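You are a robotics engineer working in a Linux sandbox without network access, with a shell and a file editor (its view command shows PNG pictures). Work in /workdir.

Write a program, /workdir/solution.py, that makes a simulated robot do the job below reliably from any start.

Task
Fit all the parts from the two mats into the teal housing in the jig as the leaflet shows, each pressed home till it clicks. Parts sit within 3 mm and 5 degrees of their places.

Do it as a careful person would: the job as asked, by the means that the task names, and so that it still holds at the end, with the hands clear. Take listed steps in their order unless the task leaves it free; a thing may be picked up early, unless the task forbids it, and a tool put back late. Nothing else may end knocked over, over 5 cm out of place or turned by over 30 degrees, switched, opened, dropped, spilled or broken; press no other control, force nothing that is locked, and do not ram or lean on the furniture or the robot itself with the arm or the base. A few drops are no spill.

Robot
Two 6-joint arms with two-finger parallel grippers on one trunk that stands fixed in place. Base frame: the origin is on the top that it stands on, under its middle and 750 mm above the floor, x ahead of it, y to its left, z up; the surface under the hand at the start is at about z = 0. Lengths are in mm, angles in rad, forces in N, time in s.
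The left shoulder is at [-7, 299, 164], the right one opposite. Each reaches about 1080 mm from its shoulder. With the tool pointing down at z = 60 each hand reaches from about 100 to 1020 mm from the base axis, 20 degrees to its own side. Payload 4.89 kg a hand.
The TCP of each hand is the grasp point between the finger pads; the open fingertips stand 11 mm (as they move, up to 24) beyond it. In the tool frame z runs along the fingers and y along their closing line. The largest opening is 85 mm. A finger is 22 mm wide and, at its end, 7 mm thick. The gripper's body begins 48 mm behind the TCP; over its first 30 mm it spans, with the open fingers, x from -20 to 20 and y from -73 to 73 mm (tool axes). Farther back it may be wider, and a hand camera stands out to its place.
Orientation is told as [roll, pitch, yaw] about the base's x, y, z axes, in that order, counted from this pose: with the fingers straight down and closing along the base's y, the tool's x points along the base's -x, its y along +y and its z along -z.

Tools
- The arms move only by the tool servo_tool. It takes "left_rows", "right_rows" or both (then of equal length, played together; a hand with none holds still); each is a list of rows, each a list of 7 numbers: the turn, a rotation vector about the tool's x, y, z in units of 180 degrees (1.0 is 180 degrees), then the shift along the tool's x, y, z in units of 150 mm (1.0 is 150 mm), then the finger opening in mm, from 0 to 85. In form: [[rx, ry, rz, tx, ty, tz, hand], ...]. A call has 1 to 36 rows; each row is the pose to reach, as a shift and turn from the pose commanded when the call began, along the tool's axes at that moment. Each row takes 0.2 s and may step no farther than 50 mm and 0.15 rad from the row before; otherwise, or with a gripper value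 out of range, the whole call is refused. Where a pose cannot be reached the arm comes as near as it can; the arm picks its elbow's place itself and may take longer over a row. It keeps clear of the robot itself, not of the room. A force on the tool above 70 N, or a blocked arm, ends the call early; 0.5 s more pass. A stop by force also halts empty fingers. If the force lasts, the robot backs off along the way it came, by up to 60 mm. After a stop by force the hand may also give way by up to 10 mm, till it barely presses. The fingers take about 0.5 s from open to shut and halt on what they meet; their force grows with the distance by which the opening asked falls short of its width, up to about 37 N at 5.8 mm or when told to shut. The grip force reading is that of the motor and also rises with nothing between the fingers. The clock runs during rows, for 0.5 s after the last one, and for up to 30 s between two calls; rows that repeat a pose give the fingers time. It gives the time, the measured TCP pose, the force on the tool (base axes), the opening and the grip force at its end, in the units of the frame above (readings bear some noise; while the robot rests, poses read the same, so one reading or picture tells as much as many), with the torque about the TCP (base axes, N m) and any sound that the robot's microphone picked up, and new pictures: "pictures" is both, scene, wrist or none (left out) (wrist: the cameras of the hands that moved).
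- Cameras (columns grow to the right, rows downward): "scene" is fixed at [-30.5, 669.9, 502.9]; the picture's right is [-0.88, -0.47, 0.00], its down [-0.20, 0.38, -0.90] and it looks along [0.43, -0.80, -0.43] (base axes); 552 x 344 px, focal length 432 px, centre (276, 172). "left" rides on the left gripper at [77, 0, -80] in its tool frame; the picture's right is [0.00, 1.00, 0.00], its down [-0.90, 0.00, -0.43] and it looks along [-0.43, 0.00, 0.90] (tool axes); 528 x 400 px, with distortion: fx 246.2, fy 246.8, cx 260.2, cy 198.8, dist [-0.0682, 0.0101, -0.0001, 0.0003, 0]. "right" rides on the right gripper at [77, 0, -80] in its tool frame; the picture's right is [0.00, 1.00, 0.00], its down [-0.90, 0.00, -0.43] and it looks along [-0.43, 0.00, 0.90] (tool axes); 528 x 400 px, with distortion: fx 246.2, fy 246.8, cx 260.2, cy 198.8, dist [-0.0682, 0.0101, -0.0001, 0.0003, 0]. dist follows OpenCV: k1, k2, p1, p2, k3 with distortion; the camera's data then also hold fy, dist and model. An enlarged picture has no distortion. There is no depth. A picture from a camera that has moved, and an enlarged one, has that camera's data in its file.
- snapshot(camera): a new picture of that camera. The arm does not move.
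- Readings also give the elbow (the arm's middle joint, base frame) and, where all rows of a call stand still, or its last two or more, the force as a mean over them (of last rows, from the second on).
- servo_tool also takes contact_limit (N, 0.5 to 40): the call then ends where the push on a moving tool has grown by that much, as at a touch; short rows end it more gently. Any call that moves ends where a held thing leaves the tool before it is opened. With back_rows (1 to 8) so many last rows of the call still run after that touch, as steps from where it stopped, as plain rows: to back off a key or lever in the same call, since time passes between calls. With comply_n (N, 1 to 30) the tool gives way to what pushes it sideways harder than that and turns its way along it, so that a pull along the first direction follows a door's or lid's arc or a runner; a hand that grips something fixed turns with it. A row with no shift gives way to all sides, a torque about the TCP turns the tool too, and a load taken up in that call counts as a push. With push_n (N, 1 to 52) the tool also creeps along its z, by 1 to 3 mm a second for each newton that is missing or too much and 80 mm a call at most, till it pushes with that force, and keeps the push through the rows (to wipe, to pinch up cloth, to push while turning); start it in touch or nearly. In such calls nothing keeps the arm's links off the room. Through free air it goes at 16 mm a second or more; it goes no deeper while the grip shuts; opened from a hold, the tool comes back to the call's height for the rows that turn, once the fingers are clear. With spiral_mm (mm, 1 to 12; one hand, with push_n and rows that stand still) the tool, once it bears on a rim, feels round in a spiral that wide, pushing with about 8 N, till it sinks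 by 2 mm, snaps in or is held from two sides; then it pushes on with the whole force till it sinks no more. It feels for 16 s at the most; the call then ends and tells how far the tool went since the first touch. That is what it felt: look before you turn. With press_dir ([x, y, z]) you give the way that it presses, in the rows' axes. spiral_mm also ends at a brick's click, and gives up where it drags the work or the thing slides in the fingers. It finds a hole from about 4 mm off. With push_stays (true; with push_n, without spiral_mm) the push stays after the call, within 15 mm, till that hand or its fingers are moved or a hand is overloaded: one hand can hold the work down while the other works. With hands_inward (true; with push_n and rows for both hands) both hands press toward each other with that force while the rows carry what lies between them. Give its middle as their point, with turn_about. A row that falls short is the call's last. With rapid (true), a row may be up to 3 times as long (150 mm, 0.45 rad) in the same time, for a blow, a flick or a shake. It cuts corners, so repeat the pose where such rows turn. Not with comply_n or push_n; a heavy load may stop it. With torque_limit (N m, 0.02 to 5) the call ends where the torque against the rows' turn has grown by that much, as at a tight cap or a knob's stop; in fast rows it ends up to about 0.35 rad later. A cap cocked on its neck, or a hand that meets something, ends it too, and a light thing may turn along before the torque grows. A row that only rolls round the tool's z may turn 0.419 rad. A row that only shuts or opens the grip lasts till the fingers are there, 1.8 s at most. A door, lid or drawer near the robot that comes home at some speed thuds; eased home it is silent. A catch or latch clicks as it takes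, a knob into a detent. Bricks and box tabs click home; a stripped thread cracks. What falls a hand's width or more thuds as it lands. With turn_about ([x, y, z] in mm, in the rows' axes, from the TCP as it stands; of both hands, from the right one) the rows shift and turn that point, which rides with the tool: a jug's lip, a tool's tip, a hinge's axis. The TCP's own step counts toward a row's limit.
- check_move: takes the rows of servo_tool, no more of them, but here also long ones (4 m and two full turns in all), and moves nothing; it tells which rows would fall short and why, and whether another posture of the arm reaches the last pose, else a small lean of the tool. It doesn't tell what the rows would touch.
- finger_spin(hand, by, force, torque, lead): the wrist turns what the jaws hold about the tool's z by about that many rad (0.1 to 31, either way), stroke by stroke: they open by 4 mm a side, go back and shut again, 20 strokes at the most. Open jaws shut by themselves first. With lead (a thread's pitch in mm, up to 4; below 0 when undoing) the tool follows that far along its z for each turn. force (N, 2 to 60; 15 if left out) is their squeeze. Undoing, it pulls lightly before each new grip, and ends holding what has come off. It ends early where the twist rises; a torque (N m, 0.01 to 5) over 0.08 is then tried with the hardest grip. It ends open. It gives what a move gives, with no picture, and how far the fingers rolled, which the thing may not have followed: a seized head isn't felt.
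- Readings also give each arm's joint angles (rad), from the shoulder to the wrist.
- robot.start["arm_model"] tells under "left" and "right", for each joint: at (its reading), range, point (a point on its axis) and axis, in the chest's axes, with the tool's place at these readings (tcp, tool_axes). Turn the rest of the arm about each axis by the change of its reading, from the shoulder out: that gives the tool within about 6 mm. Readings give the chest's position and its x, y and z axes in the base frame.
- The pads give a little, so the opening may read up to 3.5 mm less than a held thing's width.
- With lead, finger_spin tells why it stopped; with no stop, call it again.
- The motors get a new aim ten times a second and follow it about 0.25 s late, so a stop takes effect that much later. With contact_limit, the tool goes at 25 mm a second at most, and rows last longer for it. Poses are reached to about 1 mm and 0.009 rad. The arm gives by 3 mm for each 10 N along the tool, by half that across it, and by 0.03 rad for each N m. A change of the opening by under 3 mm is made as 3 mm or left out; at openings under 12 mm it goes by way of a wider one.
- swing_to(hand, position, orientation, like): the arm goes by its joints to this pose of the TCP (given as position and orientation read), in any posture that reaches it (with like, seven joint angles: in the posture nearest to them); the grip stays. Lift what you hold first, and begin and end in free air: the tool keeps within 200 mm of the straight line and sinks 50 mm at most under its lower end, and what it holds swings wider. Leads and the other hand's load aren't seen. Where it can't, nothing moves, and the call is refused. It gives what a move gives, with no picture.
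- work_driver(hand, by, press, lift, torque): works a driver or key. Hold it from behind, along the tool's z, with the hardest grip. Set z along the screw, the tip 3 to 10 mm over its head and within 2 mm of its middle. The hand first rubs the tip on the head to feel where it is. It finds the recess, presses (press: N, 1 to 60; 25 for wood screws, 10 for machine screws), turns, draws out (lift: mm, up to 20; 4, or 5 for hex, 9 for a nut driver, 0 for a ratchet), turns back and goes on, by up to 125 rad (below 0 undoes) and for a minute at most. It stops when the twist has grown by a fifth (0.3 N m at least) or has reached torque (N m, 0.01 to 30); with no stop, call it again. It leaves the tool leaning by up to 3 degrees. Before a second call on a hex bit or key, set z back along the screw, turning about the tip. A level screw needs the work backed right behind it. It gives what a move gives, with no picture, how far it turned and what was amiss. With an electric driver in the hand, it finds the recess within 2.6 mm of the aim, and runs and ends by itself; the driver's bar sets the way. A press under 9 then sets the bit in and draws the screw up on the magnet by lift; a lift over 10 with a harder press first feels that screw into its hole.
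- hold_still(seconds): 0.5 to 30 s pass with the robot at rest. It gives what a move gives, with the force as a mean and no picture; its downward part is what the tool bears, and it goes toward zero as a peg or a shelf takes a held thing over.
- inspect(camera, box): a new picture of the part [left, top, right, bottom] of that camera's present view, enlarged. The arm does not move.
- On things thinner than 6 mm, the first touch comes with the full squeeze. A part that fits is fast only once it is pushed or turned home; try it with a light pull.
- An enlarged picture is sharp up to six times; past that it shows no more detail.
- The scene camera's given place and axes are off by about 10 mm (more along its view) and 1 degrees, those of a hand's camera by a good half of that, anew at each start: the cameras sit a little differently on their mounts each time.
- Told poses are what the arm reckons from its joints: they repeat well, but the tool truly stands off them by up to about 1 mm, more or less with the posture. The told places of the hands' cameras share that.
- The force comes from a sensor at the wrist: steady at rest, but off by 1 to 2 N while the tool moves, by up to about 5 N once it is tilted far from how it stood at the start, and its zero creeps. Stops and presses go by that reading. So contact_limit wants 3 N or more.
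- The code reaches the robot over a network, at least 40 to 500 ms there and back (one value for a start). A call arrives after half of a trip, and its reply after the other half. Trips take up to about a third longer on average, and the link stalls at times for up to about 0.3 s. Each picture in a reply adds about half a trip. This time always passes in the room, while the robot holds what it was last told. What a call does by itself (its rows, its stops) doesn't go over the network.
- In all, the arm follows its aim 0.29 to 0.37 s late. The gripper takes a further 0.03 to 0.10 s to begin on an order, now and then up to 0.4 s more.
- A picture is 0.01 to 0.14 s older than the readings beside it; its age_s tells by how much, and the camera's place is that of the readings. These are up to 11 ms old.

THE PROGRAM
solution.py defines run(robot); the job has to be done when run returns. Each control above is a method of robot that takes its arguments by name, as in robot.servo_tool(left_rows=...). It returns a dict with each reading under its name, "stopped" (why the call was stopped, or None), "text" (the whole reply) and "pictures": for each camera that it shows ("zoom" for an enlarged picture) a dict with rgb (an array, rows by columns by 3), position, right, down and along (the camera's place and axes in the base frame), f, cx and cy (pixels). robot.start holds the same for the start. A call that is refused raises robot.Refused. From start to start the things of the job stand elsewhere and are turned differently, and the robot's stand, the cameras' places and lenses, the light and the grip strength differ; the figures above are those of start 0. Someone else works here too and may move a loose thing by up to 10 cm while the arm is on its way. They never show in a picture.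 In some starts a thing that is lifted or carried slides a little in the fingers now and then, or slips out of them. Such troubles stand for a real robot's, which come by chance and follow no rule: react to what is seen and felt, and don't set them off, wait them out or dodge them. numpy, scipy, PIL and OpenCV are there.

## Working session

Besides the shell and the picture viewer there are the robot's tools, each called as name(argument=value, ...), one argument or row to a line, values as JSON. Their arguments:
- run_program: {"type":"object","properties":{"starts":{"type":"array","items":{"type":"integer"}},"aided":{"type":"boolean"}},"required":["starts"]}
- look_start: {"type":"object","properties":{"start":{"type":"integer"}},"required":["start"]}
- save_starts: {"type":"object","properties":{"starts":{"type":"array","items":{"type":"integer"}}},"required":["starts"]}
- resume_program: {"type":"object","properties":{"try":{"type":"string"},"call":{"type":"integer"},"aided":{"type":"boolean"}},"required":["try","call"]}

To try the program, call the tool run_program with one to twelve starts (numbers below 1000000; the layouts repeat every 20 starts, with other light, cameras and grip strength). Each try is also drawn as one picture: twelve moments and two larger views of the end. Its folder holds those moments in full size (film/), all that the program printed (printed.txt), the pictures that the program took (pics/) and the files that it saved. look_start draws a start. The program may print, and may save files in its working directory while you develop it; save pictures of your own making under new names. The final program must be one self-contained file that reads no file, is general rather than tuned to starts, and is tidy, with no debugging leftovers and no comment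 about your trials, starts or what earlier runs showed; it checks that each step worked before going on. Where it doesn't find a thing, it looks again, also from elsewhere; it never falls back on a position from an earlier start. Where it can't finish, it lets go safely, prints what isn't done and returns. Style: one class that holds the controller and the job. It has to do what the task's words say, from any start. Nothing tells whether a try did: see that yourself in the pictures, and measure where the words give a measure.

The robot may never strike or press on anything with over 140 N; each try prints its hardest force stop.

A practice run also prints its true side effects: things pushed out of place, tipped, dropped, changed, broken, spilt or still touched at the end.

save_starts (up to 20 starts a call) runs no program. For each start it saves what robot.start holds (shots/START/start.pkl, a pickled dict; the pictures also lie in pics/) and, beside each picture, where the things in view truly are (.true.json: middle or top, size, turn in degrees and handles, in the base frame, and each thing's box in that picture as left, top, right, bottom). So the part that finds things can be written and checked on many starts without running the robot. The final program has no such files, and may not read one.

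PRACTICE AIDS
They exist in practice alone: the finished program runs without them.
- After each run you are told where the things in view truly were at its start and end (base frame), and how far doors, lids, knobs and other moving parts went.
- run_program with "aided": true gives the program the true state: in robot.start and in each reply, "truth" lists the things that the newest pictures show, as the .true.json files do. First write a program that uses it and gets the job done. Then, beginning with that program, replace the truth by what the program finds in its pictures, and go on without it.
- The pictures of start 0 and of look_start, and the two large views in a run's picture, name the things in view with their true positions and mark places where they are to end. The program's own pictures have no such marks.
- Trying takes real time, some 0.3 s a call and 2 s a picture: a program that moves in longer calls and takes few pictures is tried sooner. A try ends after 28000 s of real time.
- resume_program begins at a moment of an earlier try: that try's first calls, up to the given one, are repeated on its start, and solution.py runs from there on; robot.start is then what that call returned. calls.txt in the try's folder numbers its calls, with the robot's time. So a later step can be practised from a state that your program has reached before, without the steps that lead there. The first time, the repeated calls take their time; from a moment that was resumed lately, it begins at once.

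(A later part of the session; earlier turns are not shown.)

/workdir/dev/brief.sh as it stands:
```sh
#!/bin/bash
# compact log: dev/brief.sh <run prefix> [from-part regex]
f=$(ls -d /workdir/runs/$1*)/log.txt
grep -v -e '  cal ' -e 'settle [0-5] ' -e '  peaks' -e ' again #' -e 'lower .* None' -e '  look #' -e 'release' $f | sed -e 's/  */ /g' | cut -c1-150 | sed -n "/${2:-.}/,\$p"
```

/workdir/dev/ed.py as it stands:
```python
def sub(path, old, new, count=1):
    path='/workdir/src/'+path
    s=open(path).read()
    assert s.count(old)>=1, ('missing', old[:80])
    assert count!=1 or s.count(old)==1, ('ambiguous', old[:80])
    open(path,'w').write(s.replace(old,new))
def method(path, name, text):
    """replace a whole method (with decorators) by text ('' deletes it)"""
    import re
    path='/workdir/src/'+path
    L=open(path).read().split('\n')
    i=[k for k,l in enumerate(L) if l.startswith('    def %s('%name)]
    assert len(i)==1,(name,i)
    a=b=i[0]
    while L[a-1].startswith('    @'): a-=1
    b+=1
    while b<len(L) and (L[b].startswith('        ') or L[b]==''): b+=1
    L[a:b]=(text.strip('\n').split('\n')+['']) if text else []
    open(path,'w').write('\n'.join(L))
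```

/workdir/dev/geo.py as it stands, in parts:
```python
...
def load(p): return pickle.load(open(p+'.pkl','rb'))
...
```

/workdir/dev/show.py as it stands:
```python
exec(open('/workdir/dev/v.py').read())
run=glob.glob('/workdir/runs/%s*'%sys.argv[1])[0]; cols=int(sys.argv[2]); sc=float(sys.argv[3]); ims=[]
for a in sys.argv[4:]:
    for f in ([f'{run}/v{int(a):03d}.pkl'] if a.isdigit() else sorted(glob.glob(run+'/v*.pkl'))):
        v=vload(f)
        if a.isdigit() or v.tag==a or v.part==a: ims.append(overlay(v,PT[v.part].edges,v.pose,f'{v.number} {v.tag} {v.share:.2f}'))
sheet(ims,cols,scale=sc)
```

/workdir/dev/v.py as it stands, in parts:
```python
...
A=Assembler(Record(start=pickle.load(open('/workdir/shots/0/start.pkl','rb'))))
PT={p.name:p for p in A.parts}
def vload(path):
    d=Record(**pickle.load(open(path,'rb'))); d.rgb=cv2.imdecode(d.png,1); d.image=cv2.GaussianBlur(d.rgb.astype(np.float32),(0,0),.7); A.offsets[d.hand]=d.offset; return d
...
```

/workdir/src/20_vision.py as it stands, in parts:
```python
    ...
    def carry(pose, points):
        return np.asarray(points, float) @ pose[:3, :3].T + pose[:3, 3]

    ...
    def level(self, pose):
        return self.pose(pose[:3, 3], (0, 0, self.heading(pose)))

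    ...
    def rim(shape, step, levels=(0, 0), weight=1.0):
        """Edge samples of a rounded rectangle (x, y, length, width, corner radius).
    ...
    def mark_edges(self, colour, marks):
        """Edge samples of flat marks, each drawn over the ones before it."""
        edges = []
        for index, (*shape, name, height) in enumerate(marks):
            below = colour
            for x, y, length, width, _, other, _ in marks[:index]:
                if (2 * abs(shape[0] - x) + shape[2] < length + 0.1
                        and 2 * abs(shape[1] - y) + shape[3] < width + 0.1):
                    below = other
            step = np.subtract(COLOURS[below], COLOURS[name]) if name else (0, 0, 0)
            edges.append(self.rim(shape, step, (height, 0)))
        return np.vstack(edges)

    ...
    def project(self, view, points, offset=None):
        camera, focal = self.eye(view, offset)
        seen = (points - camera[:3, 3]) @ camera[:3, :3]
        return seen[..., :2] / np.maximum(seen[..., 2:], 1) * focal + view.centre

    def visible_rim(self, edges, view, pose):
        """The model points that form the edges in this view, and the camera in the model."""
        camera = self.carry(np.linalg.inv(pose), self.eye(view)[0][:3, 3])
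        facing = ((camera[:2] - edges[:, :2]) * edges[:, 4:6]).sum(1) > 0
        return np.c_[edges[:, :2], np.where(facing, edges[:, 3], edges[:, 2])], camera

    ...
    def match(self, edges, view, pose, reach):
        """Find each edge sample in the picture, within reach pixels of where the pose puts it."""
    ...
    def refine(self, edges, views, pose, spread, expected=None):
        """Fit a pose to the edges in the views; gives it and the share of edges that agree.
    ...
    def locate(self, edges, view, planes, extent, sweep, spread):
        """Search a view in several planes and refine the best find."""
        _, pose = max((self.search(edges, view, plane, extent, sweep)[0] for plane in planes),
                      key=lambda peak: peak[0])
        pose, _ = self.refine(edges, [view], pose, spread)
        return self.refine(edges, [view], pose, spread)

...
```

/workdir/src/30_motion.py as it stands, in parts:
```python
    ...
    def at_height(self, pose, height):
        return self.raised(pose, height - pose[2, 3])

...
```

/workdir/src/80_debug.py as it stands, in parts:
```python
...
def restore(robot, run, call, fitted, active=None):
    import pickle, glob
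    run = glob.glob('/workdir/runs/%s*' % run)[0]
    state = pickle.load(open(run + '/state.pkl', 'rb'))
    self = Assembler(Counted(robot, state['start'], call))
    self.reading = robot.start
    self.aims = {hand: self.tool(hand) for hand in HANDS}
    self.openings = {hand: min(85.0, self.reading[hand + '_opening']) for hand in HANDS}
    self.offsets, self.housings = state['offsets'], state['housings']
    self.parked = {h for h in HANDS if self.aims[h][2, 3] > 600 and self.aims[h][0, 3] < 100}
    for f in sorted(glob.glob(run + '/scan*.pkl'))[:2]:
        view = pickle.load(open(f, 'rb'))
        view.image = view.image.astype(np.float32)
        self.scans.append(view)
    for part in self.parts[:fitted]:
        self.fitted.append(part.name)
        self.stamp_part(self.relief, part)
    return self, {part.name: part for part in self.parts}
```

```bash
cd /workdir; python3 -c "
import cv2
for i in range(3): print(cv2.imread(f'dev/leaf{i}.png').shape)"; ls runs/021_start1 | grep -v -e '^v[0-9]' ; sed -e 's/  */ /g' runs/021_start1/printed.txt | sed -n '/== link/,/RESULT/p' | cut -c1-170
```

```text
(960, 1056, 3)
(960, 1056, 3)
(960, 1056, 3)
calls.txt
film
film.png
log.txt
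pics
printed.txt
scan021.pkl
scan026.pkl
scan088.pkl
scan093.pkl
scan106.pkl
scan111.pkl
scan120.pkl
scan125.pkl
scan134.pkl
scan139.pkl
solution.py
state.pkl
== link board 1270.60 c713
 peaks 0.78(319,-230) 0.60(327,-230) 0.48(415,205)
 look #152 c719 1.00 [ 319.98 -230.21 12.5 ] deg[-0.6 0.3 1.5]
 again #153 c722 0.89 [ 319.16 -230.17 14.9 ] deg[-0.2 1.6 1.5]
 both [ 319.11 -230.17 15.55] 14.35 [-2.76 17.93 25.59] 0.73 grasp [ 0. 0. 20.18] 9.00
 settle 1 [-0.16 -0.03 -0.02]
 grip 2.80 4.40 [-0.6, -1.3, 1.6]
 ! c728 stopped in row 3 (right hand): the held thing left the tool; the commanded {}
 peaks 0.78(319,-230) 0.60(327,-230) 0.48(415,205)
 look #154 c732 0.95 [ 320.66 -232.2 12.88] deg[3.7 1.1 1.5]
 again #155 c735 0.86 [ 318.63 -232.15 16.38] deg[-0.1 2.6 1.4]
 both [ 319.75 -232.16 14.54] 13.34 [-4.05 18.05 25.14] 0.64 grasp [ 0. 0. 20.18] 9.00
 settle 4 [-0.3 -0.24 -0.05]
 grip 8.70 32.10 [-1.4, -0.1, 2.7]
 inhand #156 c746 0.70 [ 0.86 0.09 -0.97] deg[ 8.2 -0.3 -0.2]
 lower 6.60 None
 settle 4 [ 0.14 0.04 -0.46]
 release [0.13 0.03 6.14] deg[ 0. -0.1 -0.2] [-0.8, 0.4, -0.6]
 look #157 c756 0.95 [301.03 -97.35 17.15] deg[ 0.3 -1.9 -0.2]
 lies [ 0.96 -0.43 0.53] deg[ 0.3 -1.9 -0.2] miss 1.12
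 poke [ 0. 0. 23.6] 0.00 0
 settle 0 [ 0.12 -0.03 0.08]
 press 2.0:0 1.3:1 1.1:5 0.9:8 0.8:11 -0.5:13snap c765
 look #158 c769 0.95 [300.8 -97.07 16.21] deg[-0.3 -1.8 -0.2]
 lies [ 0.73 -0.15 -0.42] deg[-0.3 -1.8 -0.2] miss 0.80
RESULT link board True
```

View /workdir/dev/leaf0.png

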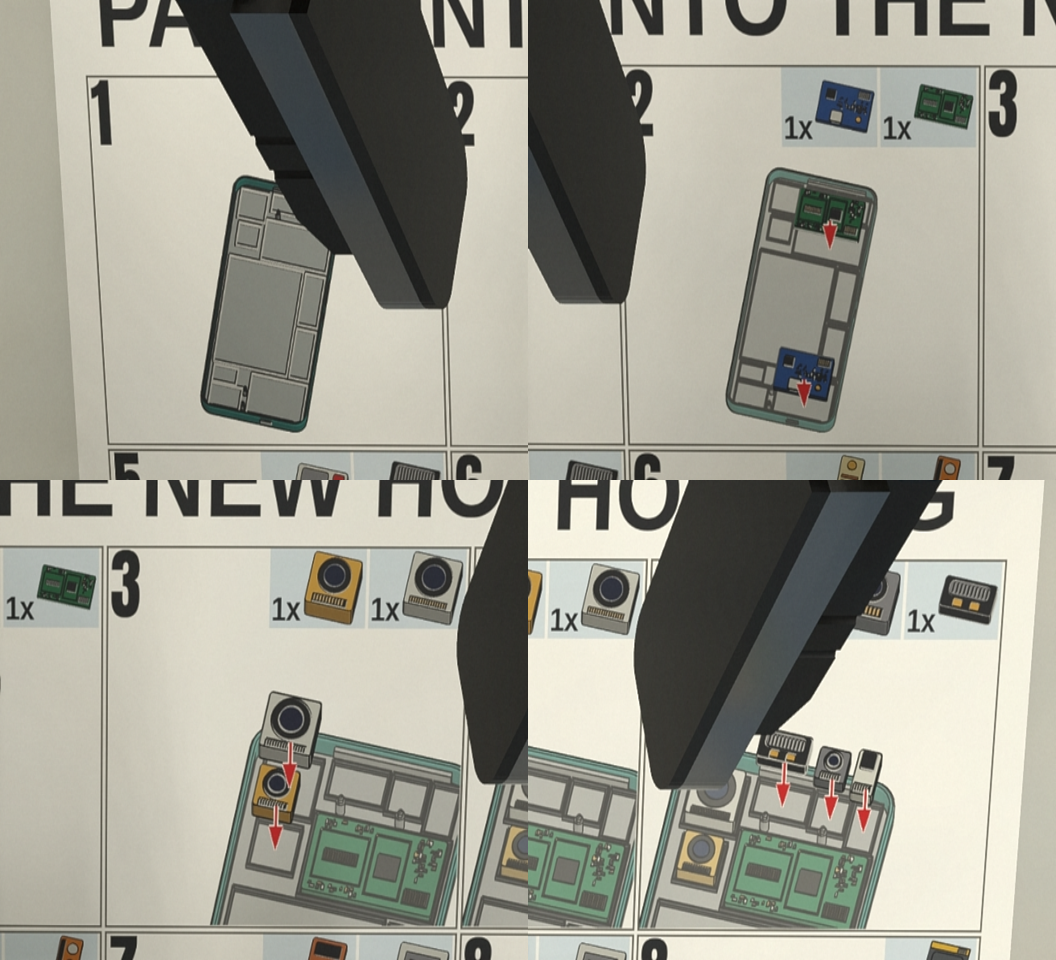

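```bash
cd /workdir; python3 dev/show.py 021_start1 2 1.0 152 153 155 156; grep -h -A3 '== link' runs/021*/printed.txt runs/019*/printed.txt | grep -e look -e again | sed -e 's/  */ /g'; grep -h -A4 '== link' runs/021*/printed.txt | grep both | sed -e 's/  */ /g'
```

```text
 look #152 c719 1.00 [ 319.98 -230.21 12.5 ] deg[-0.6 0.3 1.5]
 again #153 c722 0.89 [ 319.16 -230.17 14.9 ] deg[-0.2 1.6 1.5]
 look #214 c898 0.95 [ 290.29 -294.54 12.66] deg[-0.7 1.2 16.2]
 again #215 c901 0.89 [ 289.83 -294.83 12.89] deg[-0.2 0.3 16.3]
 look #167 c850 0.98 [ 263.39 -141.24 12.59] deg[-0.6 0.1 20.7]
 again #168 c853 0.93 [ 263.11 -141.69 13.02] deg[-0. 0.3 20.7]
 look #205 c893 0.95 [ 355.93 -137. 12.63] deg[ 0.2 0.8 -10.3]
 again #206 c896 0.91 [ 354.31 -136.72 15.05] deg[ 0.2 1.7 -10.3]
 look #281 c1069 0.98 [ 254.97 -160.05 12.67] deg[-0.2 -0.3 7.6]
 again #282 c1072 0.95 [ 254.59 -160.18 14.05] deg[0.2 0.7 7.6]
 look #140 c732 1.00 [ 294.03 -263.92 11.88] deg[ -0.1 0.2 -10.2]
 again #141 c735 0.89 [ 293.5 -263.81 12.57] deg[ 0.1 0.5 -10.2]
 look #105 c700 0.98 [ 291.54 -215.94 12.54] deg[-0.4 0.6 2.5]
 again #106 c703 0.86 [ 291.36 -216.04 12.85] deg[0.1 0.7 2.5]
 both [ 319.11 -230.17 15.55] 14.35 [-2.76 17.93 25.59] 0.73 grasp [ 0. 0. 20.18] 9.00
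 both [ 290.1 -294.64 12.19] 10.99 [ -7.16 -4.48 283.7 ] 0.84 grasp [ 0. 0. 20.18] 9.00
 both [ 263.45 -141.49 12.23] 11.03 [ 0.38 -1.68 362.51] 0.86 grasp [ 0. 0. 20.18] 9.00
 both [ 355.1 -136.87 14.15] 12.95 [ -0.73 4.71 -179.66] 0.73 grasp [ 0. 0. 20.18] 9.00
 both [ 255. -160.07 12.93] 11.73 [ 4.93 -2.73 133.2 ] 0.95 grasp [ 0. 0. 20.18] 9.00
 both [ 294.01 -263.92 11.44] 10.24 [ 2.02 -2.03 -177.5 ] 0.84 grasp [ 0. 0. 20.18] 9.00
```

View /workdir/dev/a.png

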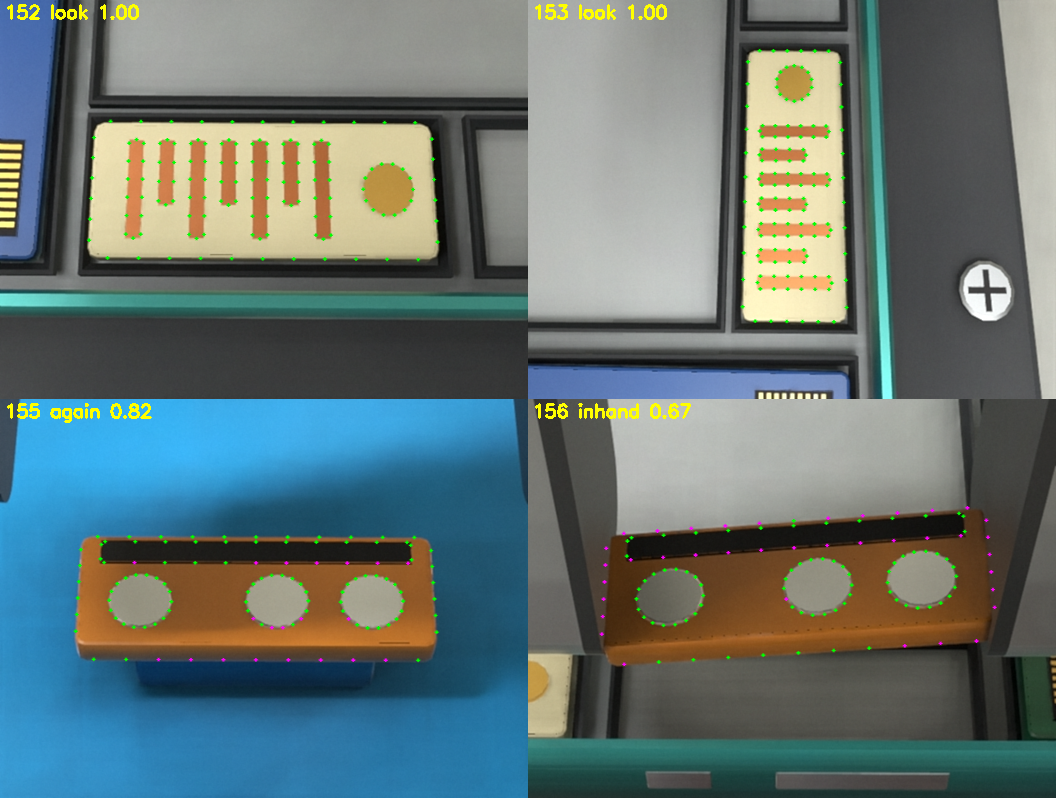

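```bash
cd /workdir; sed -i "s|run=glob.glob('/workdir/runs/%s\*'%sys.argv\[1\])\[0\]|run=sorted(glob.glob('/workdir/runs/%s*'%sys.argv[1]))[0]|" dev/show.py; sed -i "s|run = glob.glob('/workdir/runs/%s\*' % run)\[0\]|run = sorted(glob.glob('/workdir/runs/%s*' % run))[0]|" src/80_debug.py; sed -i 's|f=$(ls -d /workdir/runs/$1\*)/log.txt|f=$(ls -d /workdir/runs/$1* \| head -1)/log.txt|' dev/brief.sh; python3 dev/show.py 021_start1 2 1.0 152 153 155 156
```

```text
(no output)
```

View /workdir/dev/a.png

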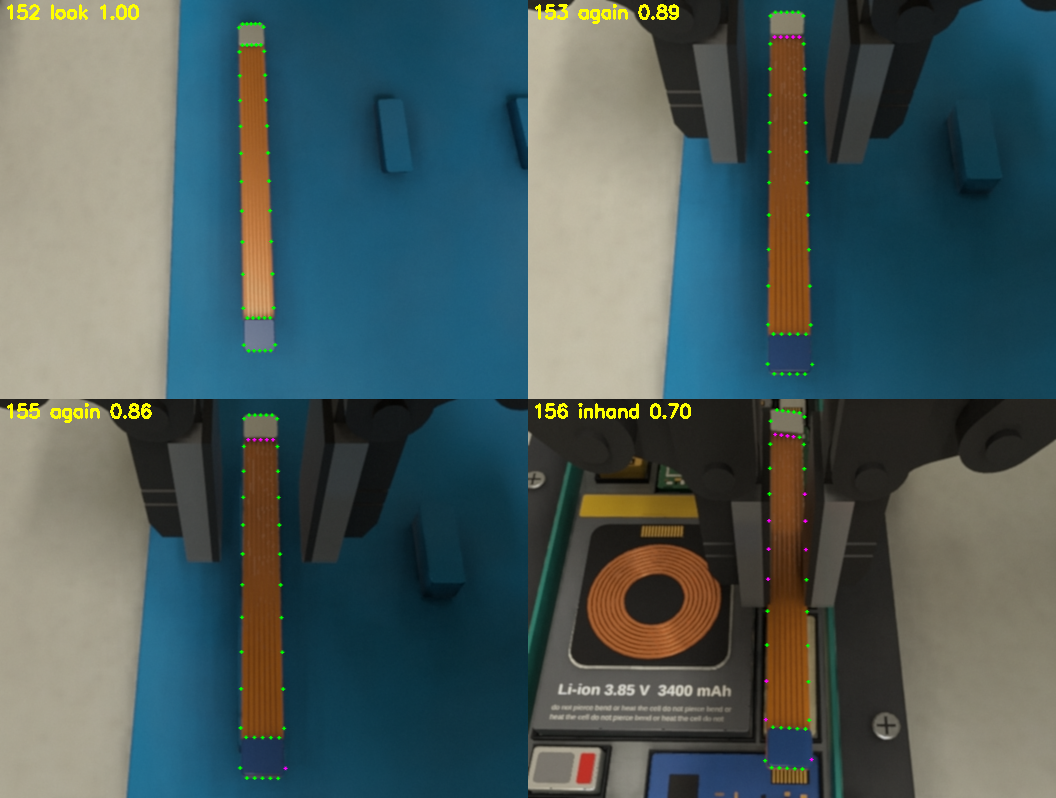

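```bash
cd /workdir; cat > dev/zb.py <<'EOF'
exec(open('/workdir/dev/v.py').read())
import collections
def pairs(pref):
    out=[]
    for run in sorted(glob.glob('/workdir/runs/%s*'%pref)):
        fs=sorted(glob.glob(run+'/v*.pkl')); D=[pickle.load(open(f,'rb')) for f in fs]
        for i in range(1,len(fs)):
            if D[i]['tag']=='again' and D[i-1]['tag']=='look' and D[i-1]['share']>.8: out.append((fs[i-1],fs[i]))
    return out
def bench(fn,prefs=('019','021')):
    E=collections.defaultdict(list)
    for pref in prefs:
        for f1,f2 in pairs(pref):
            v1=vload(f1); v2=vload(f2); p=PT[v1.part]
            pose,share=fn(p,v1,v2)
            E[p.name].append((pose[2,3]-p.size[2]-11-(v1.housing[2,3]-11.5),share))
    for n,e in E.items(): print('%-18s'%n,np.array(e)[:,0].round(1),np.array(e)[:,1].min().round(2))
    al=np.concatenate([np.array(e)[:,0] for e in E.values()]); print('rms',np.sqrt((al**2).mean()),'max',np.abs(al).max())
if __name__=='__main__':
    def old(p,v1,v2):
        seen,_=A.locate(p.edges,v2,[A.level(v1.pose)],3,.03,(1,1,.5,.01,.01,.02))
        return A.refine(p.edges,[v1,v2],seen,(1,1,1,.01,.01,.02))
    bench(old)
EOF
time python3 dev/zb.py
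```

```text
charging board     [-0.3 -0.5  0.1 -1.  -0.9 -0.1 -0.3] 0.48
mainboard          [ 0.  -0.5  0.1 -0.1  0.1 -0.4 -0.3] 0.53
wide-angle camera  [-0.1  0.1 -0.4 -0.5] 0.43
main camera        [0.  0.2 0.6 0.3 0.2] 0.69
earpiece           [ 0.4  0.1  0.4 -0.3 -0.7  0.3] 0.4
selfie camera      [-0.6 -0.  -0.1 -0.3 -0.6 -0. ] 0.28
headphone socket   [-0.4  0.5  0.4 -0.1 -0.1  0.4  0. ] 0.78
buzzer             [-0.3 -0.6 -0.4 -0.6  0.3 -0.6 -0.6] 0.46
loudspeaker        [-0.2  0.1  0.3  1.1 -0.4 -0.  -0. ] 0.46
aerial             [ 0.  -0.1  0.5 -0.2 -0.3 -0.4  0. ] 0.23
side key           [ 0.1  0.3  0.1  0.5  0.4 -0.6  0.5] 0.54
shield can         [-0.1  0.8  0.1 -0.   0.2] 0.39
card reader        [-0.7  0.4 -0.5] 0.48
battery            [-0.6 -0.5  0.4 -0.9 -0.7 -0.3 -0. ] 0.56
charging coil      [-0.1 -0.6  0.3 -0.  -0.1  0.1 -0.2] 0.74
link board         [-0.4  2.9  1.9  0.1 -0.5  1.5 -0.2 -0.6] 0.64
short cover        [ 0.5 -0.7  0.4  0.2  0.4 -0.4  0.1] 0.54
long cover         [ 0.2 -1.  -0.3 -0.2 -0.4  0.9  0. ] 0.86
rms 0.5482100491234047 max 2.946070254416915
real	0m5.898s
user	0m5.694s
sys	0m0.120s
```

```bash
cd /workdir; cat > dev/zb2.py <<'EOF'
exec(open('/workdir/dev/zb.py').read().split("if __name__")[0])
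p=PT['link board']; e=p.edges
groups={'long':(np.abs(e[:,5])>.9),'end+':(e[:,4]>.9)&(e[:,0]>48),'in+':(e[:,4]<-.9)&(e[:,0]>0),'in-':(e[:,4]>.9)&(e[:,0]<0),'end-':(e[:,4]<-.9)&(e[:,0]<-48)}
print({k:(int(m.sum()),e[m][0,:4].round(2).tolist()) for k,m in groups.items()})
for pref in ('019','021'):
  for f1,f2 in pairs(pref):
    for f in (f1,f2):
        v=vload(f)
        if v.part!='link board': continue
        z=12.2+v.housing[2,3]-11.5
        pose,_=A.locate(e,v,[A.at_height(A.level(v.pose),z)],4,.02,(2,2,.01,.001,.001,.02))
        out=[]
        for k,m in groups.items():
            mt=A.match(e[m],v,pose,5)
            pts=A.visible_rim(e[m],v,pose)[0]; n=np.c_[e[m][:,4:6],0*e[m][:,0]]
            sc=np.linalg.norm(A.project(v,A.carry(pose,pts+n))-A.project(v,A.carry(pose,pts)),axis=1).mean()
            r=((mt.spots-A.project(v,A.carry(pose,mt.points)))*mt.across).sum(1)/sc
            out.append('%s %5.2f'%(k,np.median(r) if len(r) else np.nan))
        print(v.tag[:4],*out,A.visible_rim(e,v,pose)[1].round(0))
EOF
python3 dev/zb2.py
```

```text
{'long': (24, [-47.95, 4.5, 1.5, -1.2]), 'end+': (5, [49.3, -3.15, 1.5, -1.2]), 'in+': (5, [41.7, -3.35, 1.5, 0.0]), 'in-': (5, [-41.7, -3.35, 1.5, 0.0]), 'end-': (5, [-49.3, -3.15, 1.5, -1.2])}
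look long -0.02 end+ -0.14 in+ -0.01 in-  0.07 end- -0.02 [-22.  -2. 167.]
agai long  0.03 end+ -0.06 in+ -1.37 in- -0.03 end- -0.09 [-84.  -2. 113.]
look long  0.10 end+ -0.01 in+  0.28 in-  0.06 end- -0.01 [-12.   3. 179.]
agai long  0.12 end+  0.01 in+ -1.04 in- -0.01 end- -0.25 [-75.   4. 125.]
look long  0.11 end+  0.05 in+  0.23 in-  0.04 end-  0.05 [-12.   5. 179.]
agai long  0.12 end+ -0.02 in+ -0.89 in- -0.00 end-  0.48 [-74.   4. 125.]
look long  0.04 end+ -0.03 in+  0.02 in-  0.08 end-  0.05 [-26.   2. 191.]
agai long  0.10 end+  0.10 in+ -1.31 in- -0.11 end- -0.04 [-87.  -7. 135.]
look long -0.00 end+ -0.06 in+  0.02 in-  0.06 end- -0.03 [-15.   3. 181.]
agai long  0.03 end+ -0.02 in+ -1.41 in-  0.02 end- -0.01 [-79.  -2. 126.]
look long  0.08 end+ -0.03 in+  0.22 in-  0.10 end- -0.05 [-20.   0. 174.]
agai long  0.08 end+  0.04 in+ -1.17 in-  0.31 end-  0.05 [-82.   2. 120.]
look long -0.03 end+ -0.06 in+  0.13 in-  0.11 end- -0.07 [-11.  -2. 179.]
agai long  0.02 end+ -0.01 in+ -1.07 in-  0.00 end- -0.23 [-73.  -3. 125.]
look long  0.04 end+ -0.01 in+  0.14 in-  0.08 end- -0.02 [-19.   3. 188.]
agai long  0.09 end+ -0.03 in+ -1.08 in-  0.00 end- -0.03 [-80.   6. 135.]
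```

```bash
cd /workdir; python3 - <<'EOF'
exec(open('dev/ed.py').read())
sub('20_vision.py',"edges.append(self.rim(shape, step, (height, 0)))","edges.append(self.rim(shape, step, (height, height if sum(step) < 0 else 0)))")
EOF
python3 dev/zb.py; grep -h -e ' look #' runs/021*/log.txt | awk '{print $4}' | sort -n | uniq -c | tr '\n' ';'; echo;  grep -h -e ' again #' runs/021*/log.txt | awk '{print $4}' | sort -n | uniq -c | tr '\n' ';'; echo; grep -h -e ' inhand #' runs/021*/log.txt | awk '{print $4}' | sort -n | uniq -c | tr '\n' ';'
```

```text
charging board     [-0.1 -0.4  0.1 -1.  -0.9 -0.1 -0.3] 0.48
mainboard          [-0.  -0.5  0.1 -0.1  0.1 -0.4 -0.3] 0.53
wide-angle camera  [-0.1  0.1 -0.4 -0.5] 0.43
main camera        [0.  0.2 0.6 0.3 0.2] 0.69
earpiece           [ 0.4  0.1  0.4 -0.3 -0.7  0.3] 0.41
selfie camera      [-0.6 -0.  -0.1 -0.3 -0.6 -0. ] 0.28
headphone socket   [-0.4  0.5  0.4 -0.1 -0.1  0.4  0. ] 0.78
buzzer             [-0.3 -0.6 -0.4 -0.6  0.3 -0.6 -0.6] 0.46
loudspeaker        [-0.2  0.1  0.3  1.  -0.4 -0.1 -0. ] 0.46
aerial             [ 0.  -0.1  0.5 -0.2 -0.3 -0.4  0. ] 0.23
side key           [ 0.1  0.3  0.1  0.5  0.4 -0.7  0.4] 0.54
shield can         [-0.1  0.8  0.1 -0.   0.2] 0.39
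card reader        [-0.8  0.4 -0.6] 0.48
battery            [-0.6 -0.5  0.4 -0.9 -0.7 -0.4 -0. ] 0.58
charging coil      [-0.2 -0.6  0.2 -0.  -0.1 -0.1 -0.2] 0.76
link board         [-0.5  2.5  2.  -0.  -0.4  1.8 -0.2 -0.6] 0.61
short cover        [ 0.5 -0.7  0.4  0.2  0.4 -0.4  0.1] 0.54
long cover         [ 0.2 -1.  -0.3 -0.2 -0.4  0.9  0. ] 0.86
rms 0.5383318340816261 max 2.4841764582195953
      1 0.13;      2 0.16;      3 0.17;      4 0.19;      1 0.21;      6 0.22;      6 0.23;      2 0.25;      1 0.26;      8 0.27;      4 0.28;      5 0.29;     10 0.30;      2 0.31;      3 0.32;      4 0.33;      3 0.34;      7 0.35;      8 0.36;      2 0.37;      7 0.38;      3 0.39;      5 0.40;      2 0.41;      2 0.42;      6 0.43;      2 0.44;      3 0.45;      2 0.46;      4 0.47;     10 0.48;      2 0.49;      5 0.50;      1 0.51;      5 0.52;      5 0.53;      8 0.55;      3 0.56;      1 0.57;      3 0.59;      1 0.60;      2 0.61;      1 0.66;      2 0.68;      1 0.69;      2 0.70;      1 0.75;      2 0.86;      1 0.87;      6 0.89;      1 0.90;      9 0.91;      8 0.92;      6 0.93;     12 0.94;     14 0.95;     13 0.96;     11 0.97;     14 0.98;     14 0.99;    187 1.00;
      1 0.45;      1 0.48;      2 0.52;      2 0.55;      1 0.57;      1 0.60;      1 0.62;      1 0.75;      4 0.80;      2 0.82;      7 0.83;      1 0.85;      4 0.86;      1 0.87;     11 0.88;      6 0.89;      2 0.90;      2 0.91;      2 0.92;      4 0.93;      4 0.94;      6 0.95;      2 0.96;     11 0.97;      6 0.98;      6 0.99;     14 1.00;
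      1 0.58;      1 0.59;      2 0.60;      1 0.61;      1 0.62;      2 0.63;      3 0.64;      2 0.65;      1 0.67;      2 0.68;      3 0.69;      6 0.70;      1 0.71;      5 0.72;      2 0.73;      6 0.74;      5 0.75;      2 0.76;      3 0.77;      3 0.78;      4 0.79;      7 0.80;      3 0.81;      2 0.82;      2 0.83;      2 0.85;      3 0.86;      4 0.89;      1 0.90;      1 0.91;      2 0.92;      5 0.93;      1 0.96;      2 0.99;      4 1.00;
```

```bash
cd /workdir; for d in runs/021*; do echo "## $d"; sed -e 's/  */ /g' -e 's/\[ /[/g' $d/log.txt | awk '/^==/{p=$2" "$3} /inhand/{s=$0; gsub(/[][]|deg/," ",s); split(s,a," "); if (a[5]^2+a[6]^2+a[7]^2>0.8^2 || a[8]^2+a[9]^2+a[10]^2>3^2) print p,$0}'; done
```

```text
## runs/021_start1
charging board  inhand #29 c99 0.80 [0.18 0.11 0.13] deg[-0.9 2.9 -0. ]
selfie camera  inhand #55 c281 0.75 [0.17 -0.07 0.91] deg[-0.4 -1.5 0.2]
headphone socket  inhand #60 c321 0.68 [0.42 -0.21 0.13] deg[-4.6 -2.6 -0.3]
aerial 718.10  inhand #75 c430 0.73 [-0.53 -0.34 0.04] deg[0.6 4.3 -0. ]
charging coil  inhand #149 c691 0.75 [0.46 0.53 0.45] deg[-0.4 1.8 -0.4]
link board  inhand #156 c746 0.70 [0.86 0.09 -0.97] deg[8.2 -0.3 -0.2]
short cover  inhand #161 c785 0.81 [-0.07 1.53 1.65] deg[0.5 0.9 -0. ]
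## runs/021_start10
charging board  inhand #29 c96 0.79 [-0.52 0.2 0.26] deg[-0.6 -3.5 0. ]
selfie camera  inhand #129 c441 0.82 [0.5 -0.76 0.76] deg[-0.7 -5.4 0.8]
headphone socket  inhand #134 c477 0.60 [0.46 -1.13 0.14] deg[-0.2 -1.2 0.2]
buzzer 751.70  inhand #139 c516 0.69 [-0.9 0.45 -0.03] deg[1.4 0.1 -0. ]
aerial 836.10  inhand #149 c594 0.78 [-0.4 0.04 0.07] deg[-0.7 4.5 -0.5]
side key  inhand #154 c629 0.72 [0.09 0.12 0.08] deg[1.1 -3.1 0.6]
card reader  inhand #201 c798 0.83 [0.34 -0.07 0.4 ] deg[-4.5 1.1 -0.9]
battery 1243.70  inhand #206 c835 0.93 [-0.78 0.66 -0.35] deg[-0. -0.1 -0. ]
link board  inhand #216 c911 0.77 [1.1 1.41 -1.09] deg[-7.9 -2.5 -0.2]
short cover  inhand #222 c957 0.79 [-0.77 0.79 0.97] deg[0.3 -2.9 -0.3]
long cover  inhand #227 c998 1.00 [0.21 -0.74 0.51] deg[-1.8 -0.1 -0. ]
## runs/021_start13
charging board  inhand #29 c97 0.71 [-0.43 0.09 1.58] deg[-3. 0. -0.3]
mainboard 156.20  inhand #34 c135 0.92 [0.11 1.1 0.58] deg[0.3 -2.4 0.1]
wide-angle camera  inhand #39 c174 0.73 [0.48 -0.17 1.05] deg[-1.5 -0.9 -0.1]
earpiece 574.10  inhand #86 c349 0.74 [0.63 0.01 0.77] deg[2.5 2.1 0.6]
selfie camera  inhand #91 c384 0.65 [0.05 0.37 1.11] deg[-0.1 -1.1 -0.2]
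loudspeaker 790.70  inhand #106 c495 0.74 [0.11 -1.08 0.8 ] deg[-0.1 -1. -0.2]
aerial 829.90  inhand #111 c533 0.83 [0.41 0.57 1.51] deg[1. -4.6 0.4]
side key  inhand #116 c576 0.64 [0.14 2.02 0.84] deg[-0.8 -3.2 2.8]
card reader  inhand #154 c753 0.80 [0.52 0.04 0.58] deg[-3.3 -1.1 -0.7]
link board  inhand #169 c863 0.80 [0.52 0.33 0.12] deg[-8.2 -0.4 0.1]
short cover  inhand #175 c910 0.86 [0.21 -0.12 1.4 ] deg[0.2 -4.3 0.1]
long cover  inhand #180 c949 1.00 [0.39 -0.39 1.28] deg[-2.8 0. 0. ]
## runs/021_start16
mainboard 166.60  inhand #34 c130 0.93 [-0.13 0.83 -0.33] deg[-0.4 -0.9 0.2]
earpiece 458.70  inhand #113 c411 0.78 [0.58 -0.05 1.18] deg[2. -1.6 0.1]
selfie camera  inhand #131 c485 0.68 [0.03 0.16 0.81] deg[0.1 -1.1 0.2]
loudspeaker 949.10  inhand #146 c599 0.72 [0.04 -0.49 0.79] deg[1. 1. -0.1]
aerial 1010.20  inhand #151 c635 0.81 [-0.04 0.57 0.98] deg[0.7 -4.3 0.3]
side key  inhand #156 c673 0.67 [0.14 1.11 1.04] deg[1.6 -5.6 0.6]
battery 1297.60  inhand #197 c824 0.89 [0.23 -0.84 -0.18] deg[0.1 -0.2 0.1]
charging coil  inhand #202 c864 0.75 [0.35 -1.22 -0.03] deg[0.5 -1.8 -0.2]
link board  inhand #207 c904 0.86 [1.47 0.26 -1.21] deg[3.1 -1.4 -0. ]
short cover  inhand #213 c950 0.99 [0.62 0.04 -0.77] deg[-0. -0.4 0.1]
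## runs/021_start2
headphone socket  inhand #158 c531 0.62 [0.14 0.76 0.26] deg[-0.1 -1.2 -0. ]
buzzer 906.50  inhand #163 c567 0.63 [0.92 -1.54 0.17] deg[0.5 -3.4 -0. ]
loudspeaker 967.70  inhand #169 c613 0.79 [0.88 -0.78 1.53] deg[-2.1 1.1 -0.6]
aerial 1005.10  inhand #174 c650 0.81 [0.41 0.16 1.55] deg[0.6 -6.2 -0.3]
side key  inhand #179 c695 0.80 [0.12 0.16 1.9 ] deg[0.3 -5.8 0. ]
battery 1585.60  inhand #272 c995 0.89 [0.99 -1.49 -0.32] deg[-0. -0.1 -0. ]
charging coil  inhand #277 c1032 0.77 [0.81 -1.36 0.41] deg[0.5 -2. -0.4]
link board  inhand #283 c1079 0.89 [0.14 0.03 0.11] deg[10.4 -0.4 0.2]
short cover  inhand #288 c1116 0.85 [0.73 -0.62 1.66] deg[0.7 -4.8 0.2]
## runs/021_start3
charging board  inhand #29 c99 0.72 [-0.32 -0.07 0.74] deg[-2.4 0.4 0. ]
mainboard 163.60  inhand #34 c140 0.91 [-0.91 -0.9 -0.77] deg[0.2 -0.3 -0. ]
earpiece 330.60  inhand #49 c253 0.78 [0.6 0.14 0.01] deg[-0.3 4.3 0.1]
headphone socket  inhand #59 c326 0.72 [0.45 -0.19 0.51] deg[-2.1 -3.1 0.2]
buzzer 470.90  inhand #64 c365 0.74 [-0.07 0.9 0.06] deg[1. -4.8 -0.1]
loudspeaker 520.70  inhand #69 c406 0.76 [-0.07 1.24 0.09] deg[1.8 0.5 0.8]
aerial 562.10  inhand #74 c441 0.74 [0.18 0.31 -0.02] deg[3.2 2.1 -0.4]
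side key  inhand #80 c489 0.75 [-0.44 -0.65 -0.27] deg[0.8 1.6 -0.5]
shield can  inhand #85 c521 0.64 [0.26 0.7 0.03] deg[4.8 -0.5 1. ]
battery 879.80  inhand #132 c665 0.93 [0.19 0.74 -0.54] deg[0.2 -0.3 0.2]
charging coil  inhand #137 c704 0.75 [0.44 0.82 0.19] deg[0.3 1.7 -0. ]
short cover  inhand #148 c788 0.85 [0.28 1.74 1.14] deg[0.7 3.4 0.3]
```

```bash
cd /workdir; cat > dev/zb3.py <<'EOF'
exec(open('/workdir/dev/zb.py').read().split("if __name__")[0])
def new(p,v1,v2):
    seen,_=A.locate(p.edges,v2,[A.level(v1.pose)],3,.03,(1,1,.03,.001,.001,.02))
    return A.refine(p.edges,[v1,v2],seen,(1,1,1,.01,.01,.02))
bench(new)
def one(p,v1,v2): return v1.pose,v1.share
bench(one)
EOF
python3 dev/zb3.py
```

```text
charging board     [-0.1 -0.4  0.1 -1.  -0.9 -0.1 -0.3] 0.48
mainboard          [-0.  -0.5  0.1 -0.1  0.1 -0.4 -0.3] 0.53
wide-angle camera  [ 0.1  0.1 -0.2 -0.3] 0.43
main camera        [0.  0.2 0.5 0.3 0.2] 0.7
earpiece           [ 0.4  0.1  0.4 -0.3 -0.7  0.3] 0.41
selfie camera      [-0.4 -0.  -0.1 -0.8 -0.6  0.2] 0.52
headphone socket   [-0.4 -1.   0.4 -0.1 -0.1  0.4 -0. ] 0.54
buzzer             [-0.3 -0.6 -0.4 -0.6  0.3 -0.6 -0.5] 0.52
loudspeaker        [-0.2  0.1  0.3  1.1 -0.4 -0.1 -0. ] 0.46
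aerial             [ 0.  -0.1  0.5 -0.2 -0.3 -0.4  0. ] 0.23
side key           [ 0.1  0.3  0.1  0.5  0.4 -0.7  0.4] 0.54
shield can         [-0.1  0.1 -0.8 -0.   0.2] 0.14
card reader        [-0.8 -0.7 -0.6] 0.12
battery            [-0.6 -0.5  0.4 -0.9 -0.7 -0.4 -0. ] 0.58
charging coil      [-0.1 -0.6  0.2 -0.1 -0.1 -0.1 -0.2] 0.76
link board         [-0.5  0.2 -0.5 -0.  -0.4 -0.4 -0.2 -0.6] 0.84
short cover        [ 0.5 -0.7  0.4  0.2  0.4 -0.4  0.1] 0.53
long cover         [ 0.2 -1.  -0.3 -0.2 -0.4  0.9  0. ] 0.86
rms 0.42859493777836793 max 1.0519401712751417
charging board     [-0.1 -0.1  0.1 -0.   0.  -0.2 -0.2] 0.86
mainboard          [-0.  -0.3 -0.3 -0.1 -0.4 -0.3 -0.1] 0.95
wide-angle camera  [ 0.3 -0.4 -0.1 -0.3] 1.0
main camera        [-0.1 -0.4 -0.3 -0.2 -0. ] 0.99
earpiece           [0.1 0.1 0.3 0.1 0.1 0.1] 0.97
selfie camera      [ 0.  -0.6 -0.4 -0.3 -0.3 -0. ] 1.0
headphone socket   [-0.3 -0.4 -0.5 -0.5 -0.4 -0.1 -0.2] 1.0
buzzer             [-0.  -0.2 -0.1 -0.4 -0.1  0.2 -0.2] 0.93
loudspeaker        [0.4 0.2 0.6 0.4 0.2 0.2 0. ] 1.0
aerial             [ 0.2  0.1  0.2 -0.   0.   0.2  0.1] 1.0
side key           [-0.   0.   0.1 -0.4 -0.4 -0.3  0.1] 1.0
shield can         [-0.6 -1.1 -1.6 -0.7 -1. ] 0.98
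card reader        [-0.2 -1.2 -0.6] 0.94
battery            [-0.3 -0.7 -0.7 -0.7 -0.6 -0.6 -0.5] 0.91
charging coil      [-0.8 -0.7 -0.4 -0.6 -0.6 -0.2 -0.6] 0.92
link board         [ 0.  -0.1  0.3  0.6 -0.1  0.  -0.4 -0.1] 0.95
short cover        [0.3 0.3 0.5 0.3 0.1 0.4 0.2] 0.97
long cover         [ 0.   0.1  0.4  0.2  0.5  0.1 -0.1] 0.99
rms 0.40579052266761856 max 1.648565866111113
```

```bash
cd /workdir; ls shots | tr '\n' ' '; python3 - <<'EOF'
import json,glob,pickle,numpy as np
for s in range(20):
    T={}
    for f in glob.glob(f'shots/{s}/pics/*.true.json'):
        for t in json.load(open(f))['things']: T[t['name']]=t
    st=pickle.load(open(f'shots/{s}/start.pkl','rb'))
    hs=[(n,np.round(t.get('centre',t.get('top')),0).tolist(),t.get('yaw')) for n,t in T.items() if 'mat' in n or 'teal' in n or 'new' in n]
    print(s,hs,np.round(st['left_position']),np.round(st['right_position']))
    if s==15:
        for n,t in T.items(): print('    ',n,t.get('centre'),t.get('yaw'),t.get('size'))
EOF
```

```text
0 1 10 11 12 13 14 15 16 17 18 19 2 3 4 5 6 7 8 9 0 [] [473.  39. 297.] [ 512. -483.  337.]
1 [] [645.  62. 257.] [ 538. -464.  302.]
2 [] [552. 102. 268.] [ 498. -259.  310.]
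3 [] [472. -50. 274.] [ 434. -608.  260.]
4 [] [554.  83. 334.] [ 530. -496.  313.]
5 [('parts mat', [328.0, -680.0, 6.0], -90.0)] [619.  71. 301.] [ 542. -479.  327.]
6 [] [499. 256. 310.] [ 644. -223.  301.]
7 [] [529. 188. 328.] [ 517. -218.  269.]
8 [] [624. 252. 286.] [ 511. -321.  280.]
9 [] [550. 109. 243.] [ 549. -482.  275.]
10 [('teal housing', [308.0, -120.0, 15.0], -90.0)] [ 552. -101.  255.] [ 440. -458.  320.]
11 [('parts mat', [315.0, 279.0, 6.0], -91.0), ('teal housing', [308.0, 30.0, 15.0], -90.0)] [618. 176. 242.] [ 594. -265.  324.]
12 [] [559.  51. 319.] [ 592. -474.  340.]
13 [] [600. 301. 245.] [ 607. -303.  251.]
14 [('parts mat', [319.0, -220.0, 6.0], -113.0)] [626. 246. 308.] [ 482. -286.  255.]
15 [] [351. 888. 255.] [388.  27. 323.]
     main camera [294.0, 672.0, 15.0] -104.0 [18.0, 18.0, 7.0]
     wide-angle camera [308.0, 724.0, 14.0] -104.0 [14.0, 14.0, 6.0]
     earpiece speaker [321.0, 774.0, 14.0] -104.0 [18.0, 10.0, 5.0]
     selfie camera [333.0, 821.0, 14.0] -104.0 [11.0, 11.0, 5.0]
     headphone socket [258.0, 842.0, 14.0] -104.0 [8.0, 15.0, 5.0]
     mainboard [342.0, 360.0, 13.0] -81.0 [46.0, 26.0, 4.0]
     battery pack [211.0, 703.0, 14.0] -104.0 [52.0, 73.0, 6.0]
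     side key module [261.0, 315.0, 13.0] -81.0 [12.0, 34.0, 3.0]
     aerial module [269.0, 268.0, 13.0] -81.0 [12.0, 33.0, 3.0]
     buzzer motor [130.0, 772.0, 13.0] -104.0 [16.0, 10.0, 5.0]
     loudspeaker [116.0, 718.0, 14.0] -104.0 [21.0, 16.0, 5.0]
     card reader [352.0, 292.0, 12.0] -81.0 [17.0, 16.0, 3.0]
     shield can [360.0, 239.0, 12.0] -81.0 [12.0, 20.0, 3.0]
     charging coil [242.0, 782.0, 12.0] -104.0 [40.0, 44.0, 2.0]
     link board [244.0, 361.0, 12.0] -81.0 [9.0, 99.0, 3.0]
     short cover plate [172.0, 251.0, 12.0] -81.0 [42.0, 19.0, 2.0]
16 [('parts mat', [345.0, -216.0, 6.0], -100.0)] [626. 200. 300.] [ 529. -317.  299.]
17 [] [558.  52. 320.] [ 442. -419.  291.]
18 [] [556.  74. 283.] [ 599. -365.  310.]
19 [] [543. 143. 314.] [ 547. -305.  336.]
```

look_start(
  start=15,
)

```text
clock: 0.0
left_position: [350.8, 888.5, 255.1]
left_orientation: [0.0, 0.0, 0.0]
left_contact_force: [0.0, 0.0, 0.0]
left_moment: [0.0, 0.0, 0.0]
left_opening: 85.2
left_gripper_force: 0.2
left_joint angles: [-1.26, 0.126, 0.0, 1.674, 1.799, 1.571, -1.26]
left_elbow: [83.1, 468.0, 586.1]
right_position: [388.0, 26.9, 323.3]
right_orientation: [0.0, 0.0, 0.0]
right_contact_force: [0.0, 0.0, 0.0]
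right_moment: [0.0, 0.0, 0.0]
right_opening: 85.2
right_gripper_force: 0.1
right_joint angles: [0.695, 0.11, 0.0, 1.515, 1.627, 1.571, 0.695]
right_elbow: [91.0, -385.0, 587.0]
chest position: [-0.0, -0.0, 163.7]
chest axes: [[1.0, 0.0, 0.0], [0.0, 1.0, 0.0], [0.0, 0.0, 1.0]]
pictures: runs/022_start15/pics/000_scene.png, runs/022_start15/pics/000_right.png, runs/022_start15/pics/000_left.png
```

```bash
cd /workdir; python3 -c "
import cv2,numpy as np
a=[cv2.imread(f'runs/022_start15/pics/000_{n}.png') for n in ('scene','left','right')]
print([i.shape for i in a])
H=max(i.shape[0] for i in a); a=[np.pad(i,((0,H-i.shape[0]),(0,0),(0,0))) for i in a]
cv2.imwrite('dev/a.png',np.hstack(a))"; python3 - <<'EOF'
import pickle,numpy as np,json,glob
np.set_printoptions(precision=2,suppress=True,linewidth=160)
st=pickle.load(open('/workdir/shots/15/start.pkl','rb'))
m=st['arm_model']['left']
for k,v in m.items(): print(k,np.array(v))
for f in sorted(glob.glob('/workdir/shots/15/pics/*.true.json')):
    print(f,[t['name'] for t in json.load(open(f))['things']])
EOF
```

```text
[(344, 552, 3), (400, 528, 3), (400, 528, 3)]
at [-1.26  0.13  0.    1.67  1.8   1.57 -1.26]
range [[-2.97  2.97]
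 [-1.66  1.95]
 [ 0.    0.  ]
 [ 0.03  2.86]
 [-1.15  4.76]
 [-2.97  2.97]
 [-3.05  3.05]]
point [[ 60.  420.    0. ]
 [191.4 377.9   0. ]
 [191.4 377.9   0. ]
 [ 82.8 468.4 421.7]
 [199.3 832.  333. ]
 [320.2 793.3 333. ]
 [350.7 888.5 233. ]]
axis [[ 0.    0.   -1.  ]
 [-0.95  0.3   0.  ]
 [ 0.    0.    0.  ]
 [-0.95  0.3   0.  ]
 [ 0.95 -0.3   0.  ]
 [ 0.3   0.95 -0.  ]
 [-0.    0.    1.  ]]
slides [False False False False False False False]
tcp [350.8 888.5  90.9]
tool_axes [[-1. -0. -0.]
 [-0.  1. -0.]
 [ 0. -0. -1.]]
/workdir/shots/15/pics/000_left.true.json ['main camera', 'wide-angle camera', 'earpiece speaker', 'selfie camera', 'headphone socket', 'mainboard', 'battery pack', 'side key module', 'aerial module', 'buzzer motor', 'loudspeaker', 'card reader', 'shield can', 'charging coil', 'link board', 'short cover plate']
/workdir/shots/15/pics/000_right.true.json ['main camera', 'wide-angle camera', 'earpiece speaker', 'selfie camera', 'headphone socket', 'mainboard', 'battery pack', 'side key module', 'aerial module', 'buzzer motor', 'loudspeaker', 'card reader', 'shield can', 'charging coil', 'link board', 'short cover plate']
/workdir/shots/15/pics/000_scene.true.json ['main camera', 'wide-angle camera', 'earpiece speaker', 'selfie camera', 'headphone socket', 'mainboard', 'battery pack', 'side key module', 'aerial module', 'buzzer motor', 'loudspeaker', 'card reader', 'shield can', 'charging coil', 'link board', 'short cover plate']
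```

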